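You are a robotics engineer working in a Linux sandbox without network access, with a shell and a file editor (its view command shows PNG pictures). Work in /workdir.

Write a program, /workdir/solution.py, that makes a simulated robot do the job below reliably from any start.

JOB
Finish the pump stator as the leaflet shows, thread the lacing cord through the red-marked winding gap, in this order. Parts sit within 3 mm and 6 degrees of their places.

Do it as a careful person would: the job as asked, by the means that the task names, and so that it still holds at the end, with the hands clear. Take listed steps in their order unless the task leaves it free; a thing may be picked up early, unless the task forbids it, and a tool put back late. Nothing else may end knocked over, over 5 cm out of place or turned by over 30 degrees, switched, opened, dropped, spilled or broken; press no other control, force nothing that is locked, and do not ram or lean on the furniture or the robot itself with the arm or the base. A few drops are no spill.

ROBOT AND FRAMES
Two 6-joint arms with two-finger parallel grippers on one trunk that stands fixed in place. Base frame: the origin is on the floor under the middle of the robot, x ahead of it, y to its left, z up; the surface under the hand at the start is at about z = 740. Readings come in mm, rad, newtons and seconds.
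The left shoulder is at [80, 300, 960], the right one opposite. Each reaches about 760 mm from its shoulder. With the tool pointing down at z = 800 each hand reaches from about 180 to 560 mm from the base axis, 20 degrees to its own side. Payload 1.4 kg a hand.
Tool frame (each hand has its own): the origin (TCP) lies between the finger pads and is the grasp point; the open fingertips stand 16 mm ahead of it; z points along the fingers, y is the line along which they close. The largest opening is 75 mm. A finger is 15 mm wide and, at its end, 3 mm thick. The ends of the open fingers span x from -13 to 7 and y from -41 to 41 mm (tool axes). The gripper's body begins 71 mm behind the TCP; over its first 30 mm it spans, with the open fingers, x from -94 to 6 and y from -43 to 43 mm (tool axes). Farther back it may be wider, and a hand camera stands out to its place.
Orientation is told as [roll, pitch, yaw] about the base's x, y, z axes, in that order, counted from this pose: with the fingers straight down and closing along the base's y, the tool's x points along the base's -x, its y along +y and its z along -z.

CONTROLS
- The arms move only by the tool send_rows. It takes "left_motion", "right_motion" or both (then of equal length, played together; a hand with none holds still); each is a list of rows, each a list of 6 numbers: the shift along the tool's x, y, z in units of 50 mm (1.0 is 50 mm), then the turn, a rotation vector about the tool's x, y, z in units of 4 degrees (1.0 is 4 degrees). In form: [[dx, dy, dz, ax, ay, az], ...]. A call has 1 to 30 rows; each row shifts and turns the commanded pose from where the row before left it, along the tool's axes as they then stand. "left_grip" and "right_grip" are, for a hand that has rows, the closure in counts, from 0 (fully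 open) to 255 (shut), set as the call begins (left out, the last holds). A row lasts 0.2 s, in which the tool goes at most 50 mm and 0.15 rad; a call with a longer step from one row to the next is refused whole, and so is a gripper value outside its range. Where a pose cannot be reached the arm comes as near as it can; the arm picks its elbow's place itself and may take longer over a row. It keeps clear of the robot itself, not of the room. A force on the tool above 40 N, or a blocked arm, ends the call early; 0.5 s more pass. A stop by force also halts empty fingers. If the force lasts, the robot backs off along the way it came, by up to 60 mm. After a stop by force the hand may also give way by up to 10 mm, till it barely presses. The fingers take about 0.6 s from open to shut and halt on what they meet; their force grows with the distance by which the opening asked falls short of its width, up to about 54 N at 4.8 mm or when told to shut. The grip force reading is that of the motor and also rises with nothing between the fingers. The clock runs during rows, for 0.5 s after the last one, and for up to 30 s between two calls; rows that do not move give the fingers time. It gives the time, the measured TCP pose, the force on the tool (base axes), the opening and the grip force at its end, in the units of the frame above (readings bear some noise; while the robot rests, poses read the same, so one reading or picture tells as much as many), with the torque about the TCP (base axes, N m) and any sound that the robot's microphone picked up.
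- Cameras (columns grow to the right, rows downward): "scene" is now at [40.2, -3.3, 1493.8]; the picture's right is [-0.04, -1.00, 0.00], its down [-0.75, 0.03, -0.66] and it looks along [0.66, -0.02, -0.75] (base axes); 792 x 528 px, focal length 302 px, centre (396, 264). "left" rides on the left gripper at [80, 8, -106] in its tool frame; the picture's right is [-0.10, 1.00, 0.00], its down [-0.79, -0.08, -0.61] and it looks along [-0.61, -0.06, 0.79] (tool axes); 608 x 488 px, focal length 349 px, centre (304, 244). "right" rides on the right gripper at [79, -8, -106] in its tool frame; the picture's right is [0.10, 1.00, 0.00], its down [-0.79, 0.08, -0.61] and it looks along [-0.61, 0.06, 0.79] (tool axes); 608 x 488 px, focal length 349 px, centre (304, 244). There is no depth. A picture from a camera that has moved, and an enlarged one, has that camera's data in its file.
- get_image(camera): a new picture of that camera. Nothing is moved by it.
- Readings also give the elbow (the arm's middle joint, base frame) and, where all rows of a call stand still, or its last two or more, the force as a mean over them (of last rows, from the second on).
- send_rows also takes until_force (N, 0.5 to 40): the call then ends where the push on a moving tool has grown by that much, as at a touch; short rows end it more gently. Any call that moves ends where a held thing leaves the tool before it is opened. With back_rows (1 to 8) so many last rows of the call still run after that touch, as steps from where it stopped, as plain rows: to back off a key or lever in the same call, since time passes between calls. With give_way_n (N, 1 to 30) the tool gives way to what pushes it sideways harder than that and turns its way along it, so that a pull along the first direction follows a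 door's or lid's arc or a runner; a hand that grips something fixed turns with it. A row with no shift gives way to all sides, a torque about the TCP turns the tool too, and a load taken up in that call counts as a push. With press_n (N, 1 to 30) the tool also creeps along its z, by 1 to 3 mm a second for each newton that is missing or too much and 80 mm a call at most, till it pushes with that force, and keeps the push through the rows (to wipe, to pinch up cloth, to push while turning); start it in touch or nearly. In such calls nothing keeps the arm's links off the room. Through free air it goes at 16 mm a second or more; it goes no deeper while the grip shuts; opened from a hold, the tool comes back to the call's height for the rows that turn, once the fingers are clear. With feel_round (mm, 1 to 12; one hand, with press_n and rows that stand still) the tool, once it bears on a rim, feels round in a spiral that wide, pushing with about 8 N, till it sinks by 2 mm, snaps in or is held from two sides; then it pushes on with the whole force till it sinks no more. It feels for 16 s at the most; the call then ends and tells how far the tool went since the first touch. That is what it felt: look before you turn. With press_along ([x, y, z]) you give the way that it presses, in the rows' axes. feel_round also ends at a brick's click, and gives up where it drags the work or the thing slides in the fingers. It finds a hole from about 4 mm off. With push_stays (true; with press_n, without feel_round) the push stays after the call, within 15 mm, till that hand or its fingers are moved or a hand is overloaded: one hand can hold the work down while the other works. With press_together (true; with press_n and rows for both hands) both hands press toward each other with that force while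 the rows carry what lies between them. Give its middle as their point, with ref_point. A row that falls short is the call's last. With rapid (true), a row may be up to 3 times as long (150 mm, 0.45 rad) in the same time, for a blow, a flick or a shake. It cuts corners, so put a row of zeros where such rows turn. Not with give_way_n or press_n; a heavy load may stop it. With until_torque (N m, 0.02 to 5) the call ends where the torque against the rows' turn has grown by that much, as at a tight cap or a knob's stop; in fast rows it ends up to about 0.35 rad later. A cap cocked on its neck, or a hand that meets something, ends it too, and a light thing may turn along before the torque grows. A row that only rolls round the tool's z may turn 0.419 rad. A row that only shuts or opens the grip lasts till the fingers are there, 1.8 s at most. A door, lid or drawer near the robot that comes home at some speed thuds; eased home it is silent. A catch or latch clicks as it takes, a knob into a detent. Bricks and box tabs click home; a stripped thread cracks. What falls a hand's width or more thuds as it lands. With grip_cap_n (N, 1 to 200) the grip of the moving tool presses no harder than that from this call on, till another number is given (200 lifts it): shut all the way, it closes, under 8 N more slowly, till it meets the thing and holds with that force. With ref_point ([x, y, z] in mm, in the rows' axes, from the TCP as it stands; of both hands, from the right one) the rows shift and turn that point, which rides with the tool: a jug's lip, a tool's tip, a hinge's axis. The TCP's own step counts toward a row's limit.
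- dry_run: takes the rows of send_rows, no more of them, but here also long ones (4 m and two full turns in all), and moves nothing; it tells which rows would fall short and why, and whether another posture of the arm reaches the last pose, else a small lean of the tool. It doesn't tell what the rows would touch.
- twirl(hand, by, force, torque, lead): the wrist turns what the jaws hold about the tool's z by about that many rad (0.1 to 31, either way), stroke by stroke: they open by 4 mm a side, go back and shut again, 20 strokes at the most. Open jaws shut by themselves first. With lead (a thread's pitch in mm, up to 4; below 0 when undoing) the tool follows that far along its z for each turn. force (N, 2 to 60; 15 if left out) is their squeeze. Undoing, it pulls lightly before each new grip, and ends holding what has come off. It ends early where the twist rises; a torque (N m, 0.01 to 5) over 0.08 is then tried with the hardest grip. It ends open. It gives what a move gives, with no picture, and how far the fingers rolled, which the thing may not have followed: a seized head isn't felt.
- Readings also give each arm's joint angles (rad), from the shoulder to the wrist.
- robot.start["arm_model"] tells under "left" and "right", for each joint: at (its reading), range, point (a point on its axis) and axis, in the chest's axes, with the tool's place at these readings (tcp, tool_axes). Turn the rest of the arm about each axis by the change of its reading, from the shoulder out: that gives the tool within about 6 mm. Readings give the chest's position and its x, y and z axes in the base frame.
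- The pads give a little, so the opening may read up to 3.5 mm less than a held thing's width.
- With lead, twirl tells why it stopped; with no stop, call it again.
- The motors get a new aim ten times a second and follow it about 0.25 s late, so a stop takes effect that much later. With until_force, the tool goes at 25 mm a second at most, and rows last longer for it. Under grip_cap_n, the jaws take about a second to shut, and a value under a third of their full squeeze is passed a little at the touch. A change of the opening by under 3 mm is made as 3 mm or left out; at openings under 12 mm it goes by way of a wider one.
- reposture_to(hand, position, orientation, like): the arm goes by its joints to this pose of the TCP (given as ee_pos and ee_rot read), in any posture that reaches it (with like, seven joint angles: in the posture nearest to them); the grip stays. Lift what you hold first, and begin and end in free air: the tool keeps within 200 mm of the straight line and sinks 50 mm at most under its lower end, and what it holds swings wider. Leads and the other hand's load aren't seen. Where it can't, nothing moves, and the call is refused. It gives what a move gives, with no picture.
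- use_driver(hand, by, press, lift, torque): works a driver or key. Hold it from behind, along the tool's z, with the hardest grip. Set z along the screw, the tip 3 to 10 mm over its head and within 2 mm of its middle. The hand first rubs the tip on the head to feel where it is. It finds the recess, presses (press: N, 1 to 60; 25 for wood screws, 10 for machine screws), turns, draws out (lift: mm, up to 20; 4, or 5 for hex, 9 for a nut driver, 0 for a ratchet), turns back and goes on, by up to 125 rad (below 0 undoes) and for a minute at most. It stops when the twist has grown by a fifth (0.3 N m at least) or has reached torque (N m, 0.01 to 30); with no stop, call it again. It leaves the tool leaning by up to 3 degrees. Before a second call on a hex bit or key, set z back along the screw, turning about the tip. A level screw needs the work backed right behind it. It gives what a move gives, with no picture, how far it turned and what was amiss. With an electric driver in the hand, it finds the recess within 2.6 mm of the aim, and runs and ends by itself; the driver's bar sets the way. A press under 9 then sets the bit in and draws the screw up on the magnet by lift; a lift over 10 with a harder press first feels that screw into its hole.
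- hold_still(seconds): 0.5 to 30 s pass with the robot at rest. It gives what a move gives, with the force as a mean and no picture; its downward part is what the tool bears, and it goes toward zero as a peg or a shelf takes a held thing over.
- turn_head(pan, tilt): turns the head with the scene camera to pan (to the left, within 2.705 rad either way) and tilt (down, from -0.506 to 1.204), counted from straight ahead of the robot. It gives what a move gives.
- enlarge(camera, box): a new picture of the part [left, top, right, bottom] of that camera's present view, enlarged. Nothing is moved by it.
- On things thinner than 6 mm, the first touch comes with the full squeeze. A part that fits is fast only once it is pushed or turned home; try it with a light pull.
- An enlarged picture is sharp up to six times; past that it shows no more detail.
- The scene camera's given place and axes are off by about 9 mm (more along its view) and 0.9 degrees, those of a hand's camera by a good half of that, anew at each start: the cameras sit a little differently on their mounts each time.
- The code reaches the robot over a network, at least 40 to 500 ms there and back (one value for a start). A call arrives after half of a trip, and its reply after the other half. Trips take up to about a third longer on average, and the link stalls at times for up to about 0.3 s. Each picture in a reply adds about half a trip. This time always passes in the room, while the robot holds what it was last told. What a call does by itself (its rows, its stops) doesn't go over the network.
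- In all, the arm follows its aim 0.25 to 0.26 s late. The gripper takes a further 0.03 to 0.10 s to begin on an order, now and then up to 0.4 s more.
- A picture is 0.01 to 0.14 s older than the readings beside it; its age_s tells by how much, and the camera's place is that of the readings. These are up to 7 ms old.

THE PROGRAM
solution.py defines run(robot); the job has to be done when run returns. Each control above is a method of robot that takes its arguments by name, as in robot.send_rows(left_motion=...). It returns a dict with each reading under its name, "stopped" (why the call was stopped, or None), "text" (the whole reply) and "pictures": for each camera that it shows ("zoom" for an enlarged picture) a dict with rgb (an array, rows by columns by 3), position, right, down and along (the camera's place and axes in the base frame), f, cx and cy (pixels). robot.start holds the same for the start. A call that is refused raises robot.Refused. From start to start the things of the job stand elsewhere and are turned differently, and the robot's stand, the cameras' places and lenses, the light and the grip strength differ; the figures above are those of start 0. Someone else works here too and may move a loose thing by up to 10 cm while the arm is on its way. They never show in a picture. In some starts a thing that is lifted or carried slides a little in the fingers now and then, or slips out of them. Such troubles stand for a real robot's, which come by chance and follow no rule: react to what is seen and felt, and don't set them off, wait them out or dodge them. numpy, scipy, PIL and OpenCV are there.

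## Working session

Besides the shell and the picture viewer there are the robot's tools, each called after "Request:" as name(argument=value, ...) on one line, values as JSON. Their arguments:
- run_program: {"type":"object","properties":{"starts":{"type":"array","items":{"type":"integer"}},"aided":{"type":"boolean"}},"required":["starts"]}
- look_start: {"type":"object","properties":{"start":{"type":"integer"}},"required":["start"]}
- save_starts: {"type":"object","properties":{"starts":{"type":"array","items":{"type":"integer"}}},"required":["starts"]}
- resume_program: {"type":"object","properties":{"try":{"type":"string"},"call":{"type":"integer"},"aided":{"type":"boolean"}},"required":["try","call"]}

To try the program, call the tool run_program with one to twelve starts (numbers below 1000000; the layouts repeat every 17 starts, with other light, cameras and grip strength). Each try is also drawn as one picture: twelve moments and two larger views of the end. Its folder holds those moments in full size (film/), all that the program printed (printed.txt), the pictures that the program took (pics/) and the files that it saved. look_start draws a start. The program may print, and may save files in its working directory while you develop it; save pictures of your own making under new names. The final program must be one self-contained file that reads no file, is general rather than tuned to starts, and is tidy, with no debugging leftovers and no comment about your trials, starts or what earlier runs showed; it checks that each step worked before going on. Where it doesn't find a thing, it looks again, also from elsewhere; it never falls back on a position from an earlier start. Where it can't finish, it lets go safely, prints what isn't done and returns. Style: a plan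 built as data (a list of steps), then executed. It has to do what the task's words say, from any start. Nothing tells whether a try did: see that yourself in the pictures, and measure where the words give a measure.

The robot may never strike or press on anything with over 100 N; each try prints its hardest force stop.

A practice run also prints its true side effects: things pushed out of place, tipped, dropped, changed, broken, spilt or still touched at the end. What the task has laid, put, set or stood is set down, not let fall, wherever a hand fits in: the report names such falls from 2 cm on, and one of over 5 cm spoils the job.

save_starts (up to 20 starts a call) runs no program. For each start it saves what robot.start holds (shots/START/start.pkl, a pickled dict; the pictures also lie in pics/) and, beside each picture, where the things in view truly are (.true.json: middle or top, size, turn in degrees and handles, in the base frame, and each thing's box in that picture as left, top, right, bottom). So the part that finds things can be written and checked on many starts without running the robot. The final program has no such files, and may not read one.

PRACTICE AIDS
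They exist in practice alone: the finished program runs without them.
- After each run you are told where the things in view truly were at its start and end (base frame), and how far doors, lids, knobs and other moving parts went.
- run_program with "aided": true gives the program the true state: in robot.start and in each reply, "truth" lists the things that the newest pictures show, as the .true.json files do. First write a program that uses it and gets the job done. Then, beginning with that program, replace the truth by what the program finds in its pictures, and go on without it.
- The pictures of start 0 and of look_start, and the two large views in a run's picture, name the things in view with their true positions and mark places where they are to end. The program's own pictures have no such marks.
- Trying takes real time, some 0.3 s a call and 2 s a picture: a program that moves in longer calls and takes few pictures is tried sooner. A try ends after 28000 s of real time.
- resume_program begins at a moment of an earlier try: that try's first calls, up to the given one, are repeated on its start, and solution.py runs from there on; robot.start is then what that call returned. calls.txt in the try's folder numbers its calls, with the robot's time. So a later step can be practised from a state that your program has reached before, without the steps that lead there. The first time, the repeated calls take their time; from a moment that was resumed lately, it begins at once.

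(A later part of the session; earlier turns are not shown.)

View /tmp/s.png

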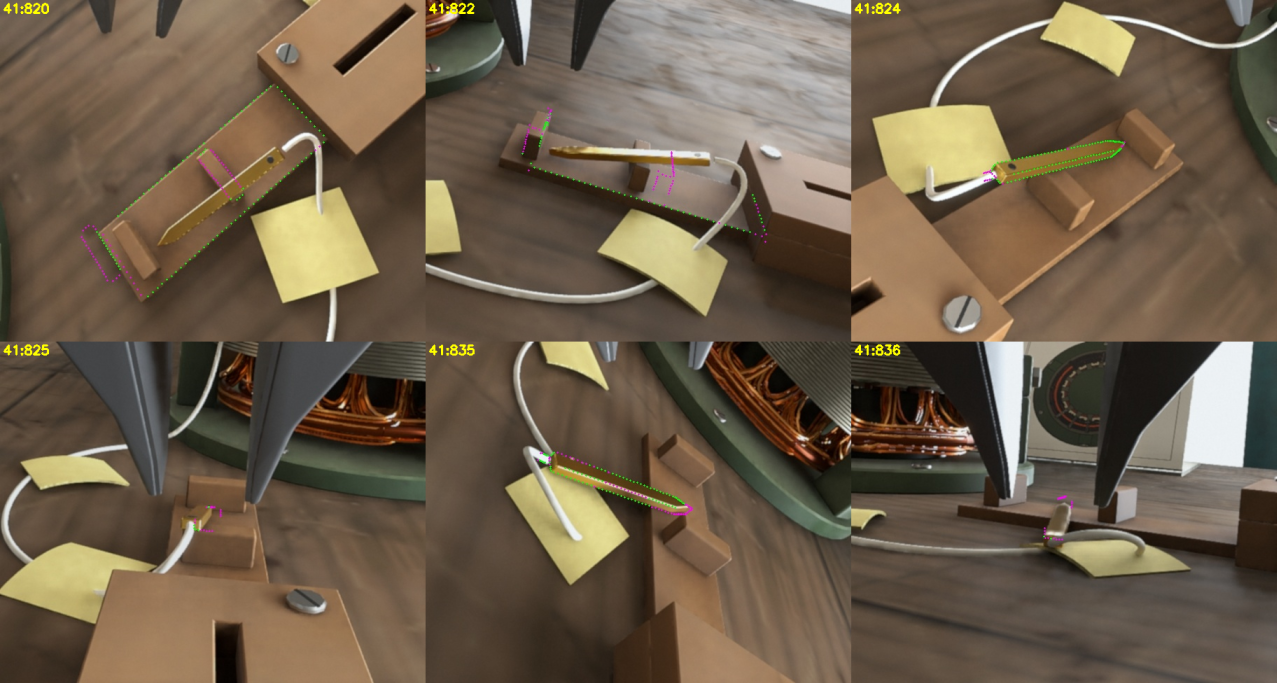

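```bash
cd /workdir/dev; wc -l *.py | tail -40; cat geom.py vision.py
```

```text
    43 calmodel.py
    14 dbg.py
    85 devlog.py
    27 drive.py
    19 e1.py
    11 e10.py
    37 e11.py
    13 e12.py
    23 e2.py
    23 e3.py
    26 e4.py
    35 e5.py
    37 e6.py
    29 e7.py
    57 e8.py
    41 e9.py
     4 ed.py
   229 eyes.py
    35 feas.py
    26 feas2.py
    28 fing.py
   114 geom.py
   274 grips.py
   277 hands.py
   105 job.py
    40 kin.py
   123 lace.py
    29 off.py
    38 old_grips.py
    74 old_work.py
     4 ov.py
    12 ov2.py
    37 reach.py
    29 resid.py
   298 shapes.py
    17 sheet.py
   289 vision.py
   167 work.py
    56 xl.py
  3371 total
import collections
import contextlib
import functools
import heapq
import itertools

import cv2
import numpy as np
from scipy.spatial.transform import Rotation

# ---------------------------------------------------------------- geometry

X, Y, Z = np.eye(3)
HERE = np.eye(4)
POINTING_DOWN = np.diag([-1.0, 1.0, -1.0])


def rot(vector):
    return cv2.Rodrigues(np.asarray(vector, float))[0]


def rotvec(R):
    return Rotation.from_matrix(R).as_rotvec()


def pose(R=np.eye(3), p=(0, 0, 0)):
    T = np.eye(4)
    T[:3, :3], T[:3, 3] = R, p
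    return T


def shift(*p):
    return pose(p=np.ravel(p))


def turn(axis, degrees):
    return pose(rot(np.asarray(axis) * np.radians(degrees)))


def inv(T):
    return pose(T[:3, :3].T, -T[:3, :3].T @ T[:3, 3])


def squared(T):
    """T with the rounding errors taken out of its axes."""
    return pose(Rotation.from_matrix(T[:3, :3]).as_matrix(), T[:3, 3])


def apply(T, points):
    return np.asarray(points, float) @ T[:3, :3].T + T[:3, 3]


def unit(v):
    return v / np.maximum(np.linalg.norm(v, axis=-1, keepdims=True), 1e-9)


def nudged(T, twist):
    """T shifted by twist[:3] and turned about its own origin by twist[3:], in the outer axes."""
    return pose(rot(twist[3:]) @ T[:3, :3], T[:3, 3] + twist[:3])


def twist_to(A, B):
    return np.r_[B[:3, 3] - A[:3, 3], rotvec(B[:3, :3] @ A[:3, :3].T)]


def apart(A, B):
    """Distance (mm) and angle (degrees) between two poses."""
    twist = twist_to(A, B)
    return np.linalg.norm(twist[:3]), np.degrees(np.linalg.norm(twist[3:]))


def tool_axes(heading, tilt):
    """The tool leaning from straight down by tilt toward heading (degrees), closing level."""
    return turn(Z, heading) @ turn(Y, -tilt) @ pose(POINTING_DOWN)


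def headed(way):
    """A frame with x along this way and y level."""
    level = unit(np.cross(Z, way))
    return pose(np.column_stack([way, level, np.cross(way, level)]))


def station(angle, radius=0.0, z=0.0):
    """A frame on the stator: x points outward, y along the circle, z up."""
    return turn(Z, angle) @ shift(radius, 0, z)


def spread(mm, degrees):
    return np.r_[np.ones(3) * mm, np.ones(3) * np.radians(degrees)]


def cross_matrix(v):
    return np.cross(np.eye(3), v)


def leverage(T, point):
    """How a pose at this point, fixed to frame T, moves with a twist in T's own axes."""
    R = T[:3, :3]
    return np.block([[R, -cross_matrix(point - T[:3, 3]) @ R], [np.zeros((3, 3)), R]])


def box_distance(points, middle, half):
    beyond = np.abs(points - middle) - half
    return np.linalg.norm(np.maximum(beyond, 0), axis=-1) + np.minimum(beyond.max(-1), 0)


def rod_distance(points, a, b, radius):
    a, way = np.asarray(a, float), np.subtract(b, a)
    along = np.clip((points - a) @ way / (way @ way), 0, 1)
    return np.linalg.norm(points - a - along[..., None] * way, axis=-1) - radius


def line(a, b, step):
    return np.linspace(a, b, int(np.linalg.norm(np.subtract(b, a)) / step) + 2)
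from geom import *

# ---------------------------------------------------------------- fitting outlines to pictures

# A cue weighs the logarithms of red, green and blue so that the inside of an edge scores high.
DARK, DIM = (-0.6, -0.25, -0.15), (-1.6, -0.2, -0.2)
RED, BLUE, YELLOW = (1.3, -1.3, 0), (-0.8, 0, 0.8), (0, 1.0, -1.0)
COPPER, WHITE, EITHER = (0.8, 0, -0.8), (-0.6, 0, 0.8), (0, 0, 0)


class View:
    """A picture with its camera's pose (x right, y down, z along)."""

    def __init__(self, picture, T=None):
        self.rgb = np.asarray(picture["rgb"])
        self.plain = self.rgb.astype(np.float32)
        self.log = np.log(self.plain + 12)
        self.f, self.centre = picture["f"], np.array([picture["cx"], picture["cy"]]) - 0.5
        axes = np.column_stack([picture[k] for k in ("right", "down", "along")])
        self.told = pose(Rotation.from_matrix(axes).as_matrix(), picture["position"])
        self.T = self.told if T is None else T
        self.size = np.array(self.rgb.shape[1::-1])
        self.screens, self.blurred = [], {}

    def project(self, points):
        local = apply(inv(self.T), points)
        depth = np.maximum(local[..., 2], 1.0)
        return self.centre + self.f * local[..., :2] / depth[..., None], depth

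    def ray(self, pixel):
        xy = (np.asarray(pixel, float) - self.centre) / self.f
        return unit(np.concatenate([xy, np.ones_like(xy[..., :1])], -1) @ self.T[:3, :3].T)

    def at_height(self, pixel, z):
        ray, eye = self.ray(pixel), self.T[:3, 3]
        return eye + ray * ((z - eye[2]) / ray[..., 2])[..., None]

    def frames(self, points, border=4):
        pixels, depth = self.project(points)
        return ((pixels > border) & (pixels < self.size - 1 - border)).all(-1) & (depth > 20)

    def shows(self, points):
        shown = self.frames(points)
        for screen in self.screens:
            shown[shown] = ~hidden(points[shown], self.T[:3, 3], screen)
        return shown


def hidden(points, eye, solid):
    """Which of the points have something solid on the way to the eye."""
    if not len(points):
        return np.zeros(0, bool)
    span = np.linalg.norm(eye - points, axis=1)
    steps = np.r_[np.arange(2, 20, 1.5), np.arange(20, 150, 3.0), np.arange(150, 420, 9.0)]
    steps = steps[steps < span.max() - 20]
    spots = points[:, None] + unit(eye - points)[:, None] * steps[:, None]
    return (solid(spots.reshape(-1, 3)).reshape(spots.shape[:2]) & (steps < span[:, None] - 20)).any(1)


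def sample(image, pixels):
    flat = pixels.reshape(-1, pixels.shape[-2], 2).astype(np.float32)
    values = cv2.remap(image, flat, None, cv2.INTER_LINEAR, borderMode=cv2.BORDER_REPLICATE)
    return values.reshape(pixels.shape[:-1] + image.shape[2:])


def edge(a, b, outward, cue, step=1.5):
    """Rows of point, direction, outward direction and cue along a straight edge."""
    a, b = np.asarray(a, float), np.asarray(b, float)
    count = max(1, int(np.linalg.norm(b - a) / step))
    points = a + (b - a) * ((np.arange(count) + 0.5) / count)[:, None]
    return np.hstack([points, np.tile(np.r_[unit(b - a), outward, cue], (count, 1))])


def arc(radius, z, outward, cue, step, span=(0, 360), centre=(0, 0)):
    """The same along a level arc; outward is given as (radial, upward)."""
    count = max(1, int(np.radians(span[1] - span[0]) * radius / step))
    angles = np.radians(span[0] + (span[1] - span[0]) * (np.arange(count) + 0.5) / count)
    radial = np.c_[np.cos(angles), np.sin(angles), np.zeros(count)]
    return np.hstack([radial * radius + np.r_[centre, z], np.cross(Z, radial),
                      radial * outward[0] + Z * outward[1], np.tile(cue, (count, 1))])


def moved(T, edges):
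    R = T[:3, :3]
    return np.hstack([apply(T, edges[:, :3]), edges[:, 3:6] @ R.T, edges[:, 6:9] @ R.T, edges[:, 9:]])


def flanks(eye, centre, radius, low, high, cue, step=1.5):
    """The two contour lines of an upright cylinder."""
    toward = np.r_[eye[:2] - centre[:2], 0]
    lean = radius / np.linalg.norm(toward)
    rows = []
    for side in (-1, 1):
        normal = unit(toward) * lean + side * np.cross(Z, unit(toward)) * np.sqrt(max(1 - lean ** 2, 0))
        foot = np.r_[centre[:2], 0] + normal * radius
        rows.append(edge(foot + Z * low, foot + Z * high, normal, cue, step))
    return np.vstack(rows)


def contour(corners, eye, cue, steps=(1.2, 0.6)):
    """The contour of the convex body with these corners; steps are for long and for short edges."""
    middle = corners.mean(0)
    sight = unit(middle - eye)
    across = unit(np.cross(sight, (0.31, 0.52, 0.8)))
    rays = corners - eye
    flat = np.c_[rays @ across, rays @ np.cross(sight, across)] / (rays @ sight)[:, None]
    ring = corners[cv2.convexHull((flat * 1000).astype(np.float32), returnPoints=False)[:, 0]]
    rows = []
    for a, b in zip(ring, np.roll(ring, -1, 0)):
        outward = unit(np.cross(a - eye, b - eye))
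        rows.append(edge(a, b, outward * np.sign(outward @ (a - middle)), cue, steps[int(np.linalg.norm(b - a) < 12)]))
    return np.vstack(rows)


def outline(pieces, eye, cue):
    """The outline of several convex bodies together."""
    contours = [contour(corners, eye, cue) for corners in pieces]
    rows = np.vstack(contours)
    beside = rows[:, :3] + 0.15 * rows[:, 6:9] - eye
    return rows[~np.any([(beside @ each[:, 6:9].T < 0).all(1) for each in contours], 0)]


def image_edges(view, edges):
    """Pixels of edge points and their outward unit normals in the picture."""
    pixels, depth = view.project(edges[:, :3])
    along = unit(view.project(edges[:, :3] + 0.1 * edges[:, 3:6])[0] - pixels)
    normals = np.c_[along[:, 1], -along[:, 0]]
    outward = view.project(edges[:, :3] + 0.1 * edges[:, 6:9])[0] - pixels
    return pixels, normals * np.where((normals * outward).sum(1) < 0, -1, 1)[:, None], depth


def contrast(difference, cues):
    """How well a step in colour (inside less outside) suits each edge's cue."""
    signed = np.einsum("n...c,nc->n...", difference, cues)
    unsigned = np.abs(difference).mean(-1)
    free = ~cues.any(1).reshape((-1,) + (1,) * (signed.ndim - 1))
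    return np.maximum(np.where(free, unsigned, signed), 0)


def saturated(strength):
    return strength / (strength + 0.25)


def falls(profile):
    """The drop from inside to outside at each place along profiles across edges."""
    return (2 * (profile[:, 2:-4] + profile[:, 1:-5] - profile[:, 4:-2] - profile[:, 5:-1])
            + profile[:, :-6] - profile[:, 6:]) / 5


def seek_edges(view, edges, reach):
    """For each edge point, the offset (pixels) to the likeliest step within reach, and its strength."""
    pixels, normals, _ = image_edges(view, edges)
    pitch = max(0.5, reach / 12)
    half = int(np.ceil(reach / pitch)) + 18
    offsets = np.arange(-half, half + 1) * pitch
    along = np.c_[normals[:, 1], -normals[:, 0]]
    lines = pixels[:, None] + normals[:, None] * offsets[:, None]
    profile = sum(sample(view.plain, lines + along[:, None] * k) for k in (-2, -1, 0, 1, 2)) / 5
    steps = contrast(falls(np.log(profile + 12)), edges[:, 9:])
    # The soft border of a shadow goes on falling to both sides; a true edge does not.
    steps = saturated(np.maximum(steps[:, 10:-10] - np.minimum(steps[:, :-20], steps[:, 20:]), 0))
    profile, offsets = profile[:, 10:-10], offsets[13:-13]
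    here = steps[:, 4:-4]
    merit = here * (here >= steps[:, 3:-5]) * (here > steps[:, 5:-3]) * np.exp(-0.5 * (offsets[4:-4] / (0.6 * reach)) ** 2)
    rows, best = np.arange(len(edges)), merit.argmax(1) + 4
    strength = np.where(merit.max(1) > 0, steps[rows, best], 0)
    # Logarithms draw an edge toward its darker side, so its exact place is read from plain values.
    drops = falls(profile)
    drops = np.einsum("nkc,nc->nk", drops, unit(drops[rows, best]))
    for _ in range(3):
        best = best - 1 + np.argmax([drops[rows, best + k] for k in (-1, 0, 1)], 0)
    a, b, c = (drops[rows, best + k] for k in (-1, 0, 1))
    fine = 0.5 * (a - c) / np.minimum(a - 2 * b + c, -1e-6)
    return offsets[best] + np.clip(fine, -0.5, 0.5) * pitch, strength


def seen_edges(shape, T, view):
    """The edges of a shape at pose T that the view shows, in the shape's frame."""
    eye = apply(inv(T), view.T[:3, 3])
    edges = shape.edges(eye)
    edges = edges[np.abs((unit(eye - edges[:, :3]) * edges[:, 3:6]).sum(1)) < 0.95]
    return edges[view.shows(apply(T, edges[:, :3]))]


# A fitted pose, the share of its edges that were found, their number, the pose's covariance,
# and a finer measure than the share by which to compare fits.
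Fit = collections.namedtuple("Fit", "T share count covariance merit", defaults=(0.0, 0, None, 0.0))


def refine(shape, views, T, doubt, reaches=(10, 6, 4, 2.5, 2), prior=None):
    """Pull the shape's edges onto the pictures' edges; doubt tells how far it may stray from prior."""
    prior = T if prior is None else prior
    stiffness = np.diag(1 / doubt ** 2) if doubt.ndim == 1 else np.linalg.inv(doubt)
    result = Fit(T)
    for reach in reaches:
        matches = []
        for view in views:
            local = seen_edges(shape, T, view)
            if len(local) >= 4:
                edges = moved(T, local)
                pixels, normals, _ = image_edges(view, edges)
                offsets, strength = seek_edges(view, edges, reach)
                matches.append((view, local[:, :3], normals, (pixels * normals).sum(1) + offsets, strength))
        if not matches:
            return result
        strength = np.concatenate([match[4] for match in matches])
        for scale in (reach, reach / 2, reach / 3, max(reach / 5, 0.5)):
            rows, misses = [], []
            for view, local, normals, found, _ in matches:
                points = apply(T, local)
                pixels, depth = view.project(points)
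                lean = -(normals * (pixels - view.centre)).sum(1) / view.f
                push = (np.c_[normals, lean] @ view.T[:3, :3].T) * (view.f / depth)[:, None]
                rows.append(np.hstack([push, np.cross(points - T[:3, 3], push)]))
                misses.append(found - (pixels * normals).sum(1))
            rows, misses = np.vstack(rows), np.concatenate(misses)
            weights = np.where(strength > 0.15, strength, 0) / (1 + (misses / scale) ** 2) ** 2
            weights = weights / max(1.5, reach / 2) ** 2
            normal = rows.T @ (rows * weights[:, None]) + stiffness
            T = nudged(T, np.linalg.solve(normal, rows.T @ (misses * weights) + stiffness @ twist_to(T, prior)))
        good = (strength > 0.2) & (np.abs(misses) < 1.2)
        merit = (np.minimum(strength / 0.4, 1) / (1 + misses ** 2)).sum() / (len(misses) + 4)
        result = Fit(T, good.mean(), int(good.sum()), np.linalg.inv(normal), merit)
    return result


def slide(shape, view, T, reach, blur=1.5):
    """Shift the shape across the picture, by up to reach pixels, to where its edges suit best."""
    edges = seen_edges(shape, T, view)
    if len(edges) < 8:
        return 0.0, T
    edges = moved(T, edges[::len(edges) // 250 + 1])
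    pixels, normals, depth = image_edges(view, edges)
    if blur not in view.blurred:
        view.blurred[blur] = cv2.GaussianBlur(view.log, (0, 0), blur * 0.7)
    smooth = view.blurred[blur]
    steps = np.arange(-reach, reach + 1, blur * 1.3)
    shifts = np.stack(np.meshgrid(steps, steps), -1).reshape(-1, 2)
    spots, across = pixels[:, None] + shifts, normals[:, None] * blur * 1.2
    suits = saturated(contrast(sample(smooth, spots - across) - sample(smooth, spots + across), edges[:, 9:]))
    score = suits.mean(0) * (1 - 0.15 * (shifts ** 2).sum(1) / reach ** 2)
    best = score.argmax()
    middle = pixels.mean(0)
    way = (view.ray(middle + shifts[best]) - view.ray(middle)) * depth.mean()
    return score[best], shift(way) @ T


def best_fit(shape, views, guesses, stray, prior, doubt, keep=3):
    """Slide the guesses over the first view by up to stray mm, and refine the best of them."""
    view = views[0]
    reach = float(np.clip(stray * view.f / np.linalg.norm(prior[:3, 3] - view.T[:3, 3]), 6, 150))
    blur = max(1.5, reach / 26)
    slid = sorted((slide(shape, view, guess, reach, blur) for guess in guesses), key=lambda s: -s[0])
    reaches = (5 * blur, 3.5 * blur, 2.5 * blur, 4, 2.5, 2)
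    fits = [refine(shape, views, guess, doubt, reaches, prior) for _, guess in slid[:keep]]
    return max(fits, key=lambda fit: fit.merit, default=Fit(prior))


def locate(shape, views, T, doubt, tries=1, keep=3):
    """Find the shape near pose T, from so many guesses."""
    covariance = np.diag(doubt ** 2) if doubt.ndim == 1 else doubt
    sight = unit(T[:3, 3] - views[0].T[:3, 3])
    chance = np.random.default_rng(len(views) + tries)
    guesses = [T]
    for depth in np.linspace(-2, 2, tries - 1) * np.sqrt(sight @ covariance[:3, :3] @ sight):
        guesses.append(nudged(T, np.r_[sight * depth, chance.multivariate_normal(np.zeros(6), covariance)[3:]]))
    return best_fit(shape, views, guesses, 2.5 * np.sqrt(np.diag(covariance)[:3].max()), T, doubt, keep)


def slopes_of(view, cue):
    """How steeply the cue falls in each of 16 directions, at half the picture's size and with a margin."""
    smooth = cv2.GaussianBlur(view.log @ np.float32(cue), (0, 0), 1.5)
    dx, dy = (cv2.Sobel(smooth, cv2.CV_32F, k, 1 - k)[::2, ::2] / 2 for k in (1, 0))
    return [np.pad(saturated(np.maximum(-dx * float(np.cos(a)) - dy * float(np.sin(a)), 0)), 150) for a in np.arange(16) * np.pi / 8]


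def scan(view, slopes, edges, middle, count):
    """The scores and level shifts with which these edges suit the picture best, in an upright strip of it round their middle."""
    edges = edges[::len(edges) // 90 + 1]
    pixels, normals, _ = image_edges(view, edges)
    centre = view.project(middle)[0]
    left, right = (np.clip(centre[0] + np.array([-0.12, 0.12]) * view.size[0], 0, view.size[0]) / 2).astype(int)
    score = np.zeros((view.size[1] // 2, right - left), np.float32)
    ways = np.round(np.arctan2(normals[:, 1], normals[:, 0]) * 8 / np.pi).astype(int) % 16
    for (column, row), way in zip(np.clip((pixels - centre) / 2 + 150, 0, 300).round().astype(int), ways):
        score += slopes[way][row:row + len(score), column + left:column + right]
    rows, columns = np.nonzero(score == cv2.dilate(score, np.ones((15, 15), np.uint8)))
    return [(score[rows[k], columns[k]] / len(ways), view.at_height((2 * (left + columns[k]), 2 * rows[k]), middle[2]) - middle)
            for k in np.argsort(-score[rows, columns])[:count]]
```

```bash
cd /workdir/dev; cat shapes.py body.py
```

```text
from vision import *

# ---------------------------------------------------------------- the stator and its parts

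BENCH = -95.0


class Stator:
    """Its frame has the origin in the middle of the stack's top and x toward the open slots."""

    PITCH = 22.5
    BORE, TOOTH, OUTSIDE = 40.9, 6.23, 75.0
    RING = (50.0, 70.0, 16.0, 31.0)
    SLOT, WEDGE_TOP, WEDGE_REST = 44.4, 11.0, 9.0
    GROOVE, GROOVE_FLOOR, GROOVE_PLAY = 60.0, 18.5, 1.25
    LEAD, COLLAR_TOP, LEAD_TOP, COLLAR, WIRE = 66.0, 39.0, 93.0, 4.25, 1.4
    LEADS = {"blue": 112.5, "yellow": 90.0, "red": 67.5}
    OPEN_SLOTS = (-56.25, -33.75, -11.25, 11.25, 33.75, 56.25)
    POCKETS = (22.5, -22.5, -67.5)
    TIES = (45, 0, -45, -90, 135, 157.5, 180, -157.5)
    GAP, KNOT = -135.0, (-63.0, -33.0, 24.0)
    MARK = (4.55, 16.5, 62.0)
    POSTS = (180, 60, -60)
    TIE = (1.8, 49.0, 71.0, 32.0)

    def __init__(self):
        self.spots = np.vstack([line(station(angle, self.LEAD, 36)[:3, 3], station(angle, self.LEAD, 92)[:3, 3], 3)
                                for angle in self.LEADS.values()])
        self.wedged = {a for a in np.arange(-168.75, 180, self.PITCH) if a not in self.OPEN_SLOTS}

    def solid(self, points):
        x, y, z = points.T
        radius, angle = np.hypot(x, y), np.degrees(np.arctan2(y, x))
        beside = np.abs(np.radians(angle % self.PITCH - self.PITCH / 2)) * radius
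        inner, outer, low, high = self.RING
        stack = (z < -0.3) & (radius > self.BORE + 0.8) & (radius < self.OUTSIDE - 0.4)
        ring = ((radius - (inner + outer) / 2) / 10.8) ** 4 + ((z - (low + high) / 2) / 8.3) ** 4 < 1
        legs = (z > 0) & (z < high - 5) & (radius > 48.5) & (radius < 61) & (beside < 4.3 + np.maximum(z - 8, 0) / 2)
        wedges = (z < self.WEDGE_TOP - 0.4) & (np.abs(radius - self.SLOT) < 1.2) & (beside < 4.2)
        return stack | ring | legs | (wedges & np.isin(self.slot_of(points), list(self.wedged)))

    def distance(self, points):
        flat = np.c_[np.hypot(points[:, 0], points[:, 1]), points[:, 2]]
        found = [box_distance(flat, (58, -45), (17, 45)), box_distance(flat, (60, 23.5), (6.5, 4)) - 4.5,
                 box_distance(flat, (54, 8), (7, 8)), box_distance(flat, (47, -91), (47, 4))]
        found += [box_distance(apply(inv(station(angle)), points), (85, 0, -58), (12, 10, 35)) for angle in self.POSTS]
        for angle in self.LEADS.values():
            foot = station(angle, self.LEAD)[:3, 3]
            found.append(rod_distance(points, foot + Z * 31, foot + Z * (self.LEAD_TOP - 1.5), 1.5))
            found.append(rod_distance(points, foot + Z * 31, foot + Z * 36, self.COLLAR))
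        found.append(np.where(np.isin(self.slot_of(points), list(self.wedged)),
                              box_distance(flat, (self.SLOT, 0), (1.6, self.WEDGE_TOP)), np.inf))
        return np.min(found, 0)

    def slot_of(self, points):
        return (np.degrees(np.arctan2(points[:, 1], points[:, 0])) // self.PITCH + 0.5) * self.PITCH

    def features(self, eye):
        def facing(T, sign):
            return sign * apply(inv(T), eye)[0] > 0.3 * np.linalg.norm(eye[:2] - T[:2, 3])

        for angle in np.arange(0, 360, self.PITCH):
            T, w = station(angle, self.BORE), self.TOOTH
            if facing(T, -1):
                yield "tooth top", moved(T, edge((0, 1 - w, 0), (0, w - 1, 0), Z, DARK, 1.2))
                for side in (-1, 1):
                    yield "tooth side", moved(T, edge((0, side * w, -1), (0, side * w, -25), side * Y, DIM, 2))
        for angle in self.wedged:
            T = station(angle, self.SLOT)
            yield "wedge", moved(T, box_edges(apply(inv(T), eye), (1.5, 4.5), 2, self.WEDGE_TOP, RED, foot=False))
        for colour, angle in self.LEADS.items():
            centre = station(angle, self.LEAD)[:3, 3]
            cue = {"blue": BLUE, "yellow": (-1.0, 1.4, -0.3), "red": (0.4, -1.4, 1.0)}[colour]
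            yield "collar", flanks(eye, centre, self.COLLAR, self.COLLAR_TOP - 7, self.COLLAR_TOP - 1, cue, 0.7)
            yield "lead", flanks(eye, centre, self.WIRE, self.COLLAR_TOP + 3, self.LEAD_TOP - 2, EITHER, 2)
            away = unit(np.r_[centre[:2] - eye[:2], 0]) * np.sign(eye[2] - self.LEAD_TOP)
            top, across = centre + Z * self.LEAD_TOP + away * 0.8, np.cross(Z, away) * 0.5
            yield "lead top", edge(top - across, top + across, Z + away, EITHER, 0.2)
        half, drop, start = self.MARK
        for radius, sign in ((self.OUTSIDE + 0.1, 1), (self.BORE - 0.1, -1)):
            T = station(self.GAP, radius)
            if facing(T, sign):
                for side in (-1, 1):
                    yield f"mark{sign}", moved(T, edge((0, side * half, -1), (0, side * half, 1 - drop), side * Y, RED, 1))
                yield f"mark foot{sign}", moved(T, edge((0, 1 - half, -drop), (0, half - 1, -drop), -Z, RED, 0.4))
        if eye[2] > 15:
            T = station(self.GAP)
            yield "mark end", moved(T, edge((start, 1 - half, 0), (start, half - 1, 0), -X, RED, 0.6))
            for side in (-1, 1):
                yield "mark top", moved(T, edge((start + 1, side * half, 0), (74, side * half, 0), side * Y, RED, 1))
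            rim = arc(self.OUTSIDE, 0, (1, 0), EITHER, 3)
            yield "rim", rim[(unit(eye - rim[:, :3]) * rim[:, 6:9]).sum(1) < 0]
        for angle in self.TIES:
            T = station(angle)
            half, inner, outer, top = self.TIE
            sight = unit(apply(inv(T), eye) - (60, 0, top))
            for side in (-1, 1):
                if sight[2] > 0.3 and abs(sight[1]) < 1.2 * sight[2]:
                    yield f"tie top {angle} {side}", moved(T, edge((56, side * half, top), (64, side * half, top), side * Y, WHITE, 1.2))
                for radius, sign in ((inner, -1), (outer, 1)):
                    if sign * sight[0] > 0.6:
                        yield f"tie{sign} {angle} {side}", moved(T, edge((radius, side * half, 20), (radius, side * half, 27), side * Y, WHITE, 1.2))
        if np.hypot(*eye[:2]) > self.OUTSIDE + 5:
            yield "stack", flanks(eye, np.zeros(3), self.OUTSIDE, -25, -1, EITHER, 1.5)

    def edges(self, eye):
        rows = np.vstack([rows for _, rows in self.features(eye)])
        return rows[~hidden(rows[:, :3], eye, self.solid)]


def box_edges(eye, half, low, high, cue, foot=True, trim=0.8, step=1.5):
    """The contour of an upright box."""
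    lows, highs = np.r_[-half[0], -half[1], low], np.r_[half[0], half[1], high]
    rows = []
    for along in range(3):
        i, j = (along + 1) % 3, (along + 2) % 3
        for si in (-1, 1):
            for sj in (-1, 1):
                corner = np.where(np.eye(3)[i] * si + np.eye(3)[j] * sj > 0, highs, lows)
                on_foot = along != 2 and corner[2] == low
                if ((eye[i] - corner[i]) * si > 0) != ((eye[j] - corner[j]) * sj > 0) and (foot or not on_foot):
                    a, b = corner.copy(), corner.copy()
                    a[along], b[along] = lows[along] + trim, highs[along] - trim
                    rows.append(edge(a, b, np.eye(3)[i] * si + np.eye(3)[j] * sj, cue, step))
    return np.vstack(rows) if rows else np.zeros((0, 12))


def level_ring(half, z):
    return np.array([(x * half[0], y * half[1], z) for x in (-1, 1) for y in (-1, 1)])


class Part:
    """A loose part. Its frame has the origin at the end that goes in first, and z along its length.

    In its rack, which is RACK high, that end stands FOOT over the bench. SHOWN is the stretch that shows when it is in place.
    It may lie at any of the ROLLS; LOOKALIKES are the turns that can't be told from afar then. A search is SURE at that rating.
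    """

    TURNS, ROLLS, LOOKALIKES, CORD, SURE = (0, 180), (0,), (HERE, turn(Z, 90)), np.inf, 0.45
    seated = lost = False

    def __init__(self, T, racked=False):
        self.T, self.racked = T, racked
        self.middle = Z * self.LENGTH / 2
        self.half = np.r_[self.HALF, self.LENGTH / 2]
        self.spots = np.vstack([line(corner, corner + Z * self.LENGTH, 4) for corner in level_ring(self.HALF, 0)])

    @classmethod
    def symmetries(cls):
        return [flip @ turn(Z, angle) for flip in (HERE, shift(Z * cls.LENGTH) @ turn(X, 180)) for angle in cls.TURNS]

    def twins(self):
        """The poses that this part may be taken to have; one from a rack keeps its sides as they are."""
        return [self.T] if self.racked else [self.T @ S for S in self.symmetries()]

    def edges(self, eye):
        return contour(self.CORNERS, eye, self.CUE)

    def distance(self, points):
        return box_distance(points, self.middle, self.half)

    @classmethod
    def lying(cls, roll=0):
        """Its pose when it lies level with its middle at the origin and its leading end toward x."""
        return turn(Y, -90) @ turn(Z, roll) @ shift(-Z * cls.LENGTH / 2)

    def favour(self, view, T):
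        """What else in a picture speaks for this pose."""
        return 0.0

    @property
    def centre(self):
        return apply(self.T, self.middle)

    def spine(self, low, high):
        return line(Z * low, Z * high, 3)


class Wedge(Part):
    NAME, CUE, HALF, LENGTH = "slot wedge", (1.0, -1.4, 0), (1.5, 4.5), 62.0
    FOOT, RACK, SHOWN = 8.0, 28.0, (55, 62)
    CORNERS = np.vstack([level_ring((1, 3.5), 0), level_ring(HALF, 2), level_ring(HALF, 60), level_ring((1, 3.5), 62)])


class Sleeve(Part):
    HALF, LENGTH = (3.8, 3.8), 45.0
    FOOT, RACK, SHOWN, LOOKALIKES = 20.0, 20.0, (10, 45), (HERE,)
    CORNERS = np.array([station(angle, radius, z)[:3, 3] for angle in range(0, 360, 15)
                        for radius, z in ((3.4, 0), (3.82, 0.4), (3.82, 44.6), (3.4, 45))])

    def edges(self, eye):
        return contour(self.CORNERS, eye, self.CUE, (1.5, 0.3))

    def twins(self):
        return [T @ turn(Z, angle) for T in super().twins()[::2] for angle in range(0, 360, 15)]

    def distance(self, points):
        return box_distance(np.c_[np.hypot(points[:, 0], points[:, 1]), points[:, 2]], (0, 22.5), (3.8, 22.5))


class BlueSleeve(Sleeve):
    NAME, CUE, COLOUR = "blue sleeve", BLUE, "blue"


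class YellowSleeve(Sleeve):
    NAME, CUE, COLOUR, SURE = "yellow sleeve", YELLOW, "yellow", 0.36


class RedSleeve(Sleeve):
    NAME, CUE, COLOUR, SURE = "red sleeve", RED, "red", 0.55


class Separator(Part):
    """A thin sheet, bent round a centre that lies on its -x."""

    NAME, CUE, HALF, LENGTH = "phase separator", (-1.0, 2.0, -1.0), (0.5, 17.0), 28.0
    FOOT, RACK, SHOWN = 12.0, 20.0, (20, 28)
    RADIUS, SPAN, TURNS, SURE = 60.0, 16.3, (0,), 0.3
    # Their rack goes on in a plate with the bodkin's two rests: middles, from the last separator, and half sizes.
    RACK_END = (((-1, 31, 10), (25, 7, 10)), ((-1, 82, 2), (14, 44, 2)), ((-1, 77, 7), (10, 3, 7)), ((-1, 117, 7), (10, 3, 7)))

    def __init__(self, T, racked=False):
        super().__init__(T, racked)
        self.spots = np.array([self.on_sheet(angle, z) for angle in np.linspace(-self.SPAN, self.SPAN, 9)
                               for z in np.linspace(0, self.LENGTH, 6)])
        joints = np.array([[self.on_sheet(angle, z, out) for z in (0, self.LENGTH) for out in (-self.HALF[0], self.HALF[0])]
                           for angle in np.linspace(-self.SPAN, self.SPAN, 6)])
        self.pieces = np.concatenate([joints[:-1], joints[1:]], 1)

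    def on_sheet(self, angle, z, out=0.0):
        return station(angle, self.RADIUS + out, z)[:3, 3] - X * self.RADIUS

    def spine(self, low, high):
        return self.spots[(self.spots[:, 2] >= low) & (self.spots[:, 2] <= high)]

    def edges(self, eye):
        return outline(self.pieces, eye, self.CUE)

    def distance(self, points):
        x, y, z = (points + X * self.RADIUS).T
        return box_distance(np.c_[np.hypot(x, y) - self.RADIUS, np.arctan2(y, x) * self.RADIUS, z], self.middle, self.half)


class Bodkin(Part):
    """Its point leads; the cord leaves its other end and reaches CORD mm from the knot on the stator."""

    NAME, CUE, HALF, LENGTH, CORD = "lacing bodkin", YELLOW, (1.5, 2.5), 58.0, 270.0
    SHOWN, ROLLS, EYE = (0, 15), (0, 90), 54.0
    LOOKALIKES = [flip @ turn(Z, roll) for flip in (HERE, shift(Z * LENGTH) @ turn(X, 180)) for roll in range(0, 360, 90)]
    CORNERS = np.vstack([level_ring((1.35, 0.15), 0.4), level_ring((1.35, 2.3), 8), level_ring((1.35, 2.3), 57.9)])

    @classmethod
    def symmetries(cls):
        return [turn(Z, angle) for angle in cls.TURNS]

    def twins(self):
        return [self.T]

    @property
    def tail(self):
        return apply(self.T, Z * self.LENGTH)

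    @property
    def width(self):
        """Its width as it lies, flat or on edge."""
        return 2 * self.HALF[int(abs(self.T[2, 0]) > 0.7)]

    def edges(self, eye):
        rows = [contour(self.CORNERS, eye, self.CUE, (1.5, 0.6)), flanks(eye, np.zeros(3), 0.95, 60, 63, WHITE, 0.5)]
        sight = unit(eye - self.middle)
        if (np.abs(sight[:2]) * self.HALF[::-1] > 0.55).all():
            crease = np.r_[np.sign(sight[:2]) * (1.35, 2.3), 0]
            rows.append(edge(crease + Z * 9, crease + Z * 56, crease, EITHER))
        if unit(eye - Z * self.EYE)[0] > 0.3:
            rows.append(moved(shift(self.HALF[0], 0, self.EYE) @ turn(Y, 90), arc(1.1, 0, (1, 0), (-0.8, -0.2, 0.6), 0.35)))
        return np.vstack(rows)

    def favour(self, view, T):
        """The white cord tells its tail from its point."""
        fan = np.array([[(x * k, y * k, 32 + k) for k in range(6)] for x in (-0.5, 0, 0.5) for y in (-0.5, 0, 0.5)])
        tail, point = (sample(view.log, view.project(apply(T, self.middle + fan * way))[0])[..., 2].mean(1).max() for way in (1, -1))
        return 0.3 * np.tanh(2 * (tail - point))


class Rests:
    """The bodkin's two rests and their plate, given as boxes."""

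    def __init__(self, boxes):
        self.boxes = boxes

    def edges(self, eye):
        rows = []
        for (middle, half), (along, i, j) in itertools.product(self.boxes, ((X, Y, Z), (Y, X, Z), (Z, X, Y))):
            for one, other in itertools.product((i, -i), (j, -j) if along is Z else (j,)):
                corner, way = middle + (half - 0.2) * (one + other), along * (half - 1)
                if max((eye - corner) @ one, (eye - corner) @ other) > 0:
                    rows.append(edge(corner - way, corner + way, one + other, EITHER, 1 + half[1] / 40))
        return np.vstack(rows)
from shapes import *

# ---------------------------------------------------------------- the arm's build


class Linkage:
    """Joints: swing, shoulder, elbow, wrist pitch, wrist side, roll; all zero stands straight up."""

    LINKS = ((0, 0, 0), (20.0, 0, 0), (0, 0, 264.0), (0, 0, 252.2), (0, 0, 73.8), (0, 0, 0))
    AXES = (Z, Y, Y, Y, X, Z)
    TOOL = (43.5, 0, 166.7)
    LOW = np.array([-2.5, -1.5, 0.0, -1.29, -1.53, -2.05])
    HIGH = np.array([2.5, 2.05, 2.8, 1.77, 1.53, 2.05])

    def __init__(self, root):
        self.root = root

    def frames(self, joints):
        T, frames = self.root, []
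        for link, axis, angle in zip(self.LINKS, self.AXES, joints):
            T = T @ pose(rot(axis * angle), link)
            frames.append(T)
        return frames + [T @ shift(self.TOOL)]

    def tool(self, joints):
        return self.frames(joints)[-1]

    def solve(self, T):
        """The joint angles for tool poses, and how many mm the arm could stretch farther."""
        upper, fore, last = (link[2] for link in self.LINKS[2:5])
        T = inv(self.root) @ T
        x, y, z = (T[..., :3, :] @ np.r_[np.negative(self.TOOL), 1]).T
        swing = np.arctan2(y, x)
        north, west, upward = (T[..., k, :3].T for k in range(3))
        forward, sideways = north * np.cos(swing) + west * np.sin(swing), west * np.cos(swing) - north * np.sin(swing)
        pitch = np.pi - np.arctan2(forward[2], -upward[2])
        side, roll = -np.arcsin(np.clip(sideways[2], -1, 1)), np.arctan2(sideways[0], sideways[1])
        ahead, up = np.hypot(x, y) - self.LINKS[1][0] - last * np.sin(pitch), z - last * np.cos(pitch)
        span = np.hypot(ahead, up)
        elbow = np.arccos(np.clip((span ** 2 - upper ** 2 - fore ** 2) / (2 * upper * fore), -1, 1))
        shoulder = np.arctan2(ahead, up) - np.arctan2(fore * np.sin(elbow), upper + fore * np.cos(elbow))
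        return np.stack([swing, shoulder, elbow, pitch - shoulder - elbow, side, roll], -1), upper + fore - span

    def spare(self, T, offsets=0.0):
        """What is left to the nearest limit, counting a degree of a joint as 2 mm of stretch."""
        joints, stretch = self.solve(T)
        below, above = joints - offsets - self.LOW, self.HIGH - joints + offsets
        return np.minimum(stretch, 2 * np.degrees(np.minimum(np.delete(below, 2, -1).min(-1), above.min(-1))))


class Gripper:
    """The hand's shape in its tool frame."""

    FRONT, TIP, ROOT = 7.0, 16.0, -71.0
    BACK = ((-71, -47, -35, -19, -1, 16), (-88, -88, -64, -42, -24, -4.2))
    THICK = ((-71, -45, -40, -10.2, 16), (22, 22, 20.4, 7.9, 3.3))
    BODY = ((-44, 0, -79), (50, 43, 8))
    SHUT_TIP = level_ring((5.6, 3.3), 16) + X * 1.4
    MOTOR = ((-43.5, 0, -110), (-43.5, 0, -175), 31)

    def __init__(self, side):
        self.side = side
        self.camera = np.array([90, 8 * side, -120.0])
        self.stick = (self.camera * (0, 1, 1) - X * 15, self.camera, 6)
        self.stored = {}

    def balls(self, opening):
        """Rows of centre and radius that cover its surface."""
        opening = round(opening)
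        if opening not in self.stored:
            skin = []
            for z in np.r_[np.arange(self.TIP, -14, -2.0), np.arange(-14, self.ROOT, -3.0)]:
                back, thick = np.interp(z, *self.BACK), np.interp(z, *self.THICK)
                rim = [line((self.FRONT, 0, z), (self.FRONT, thick, z), 3),
                       line((self.FRONT, thick, z), (back, thick, z), 3 if z > -14 else 9),
                       line((back, thick, z), (back, 0, z), 4)]
                skin += [(np.vstack(rim) + Y * opening / 2) * (1, side, 1) for side in (-1, 1)]
            middle, half = np.array(self.BODY)
            corners = [middle + half * (x, y, 1) for x, y in ((1, 1), (1, -1), (-1, -1), (-1, 1), (1, 1))]
            skin += [line(a, b, 4) - Z * drop for a, b in zip(corners, corners[1:]) for drop in (0, 8, 16)]
            skin = np.vstack(skin)
            rods = [(line(a, b, radius / 2), radius) for a, b, radius in (self.MOTOR, self.stick)]
            rods.append((self.camera[None], 16))
            self.stored[opening] = np.vstack([np.c_[skin, np.zeros(len(skin))]]
                                             + [np.c_[spots, np.full(len(spots), r)] for spots, r in rods])
        return self.stored[opening]

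    def distance(self, points, opening):
        x, y, z = points.T
        beside = np.abs(y) - opening / 2
        finger = np.max([x - self.FRONT, (np.interp(z, *self.BACK) - x) * 0.65, -beside,
                         (beside - np.interp(z, *self.THICK)) * 0.92, z - self.TIP, self.ROOT - z], 0)
        return np.min([finger, box_distance(points, *self.BODY), rod_distance(points, *self.MOTOR),
                       rod_distance(points, *self.stick), np.linalg.norm(points - self.camera, axis=1) - 16], 0)


class Fingers:
    """The fingers' outline as their own camera sees it."""

    OUTER = ((7, 3.3, 16), (7, 7.86, -10.15), (7, 20.36, -40))
    INNER = ((7, 0, 16), (-4.15, 0, 16), (-24, 1.26, -1), (-42, 2.89, -19))

    def __init__(self, opening):
        rows = []
        for side in (-1, 1):
            for chain, outward in ((self.OUTER, Y * side), (self.INNER, Z - X / 2)):
                corners = (np.array(chain) + Y * opening / 2) * (1, side, 1)
                rows += [edge(a + unit(b - a), b - unit(b - a), outward, EITHER, 1.2)
                         for a, b in zip(corners, corners[1:])]
        self.rows = np.vstack(rows)

    def edges(self, eye):
        return self.rows
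```

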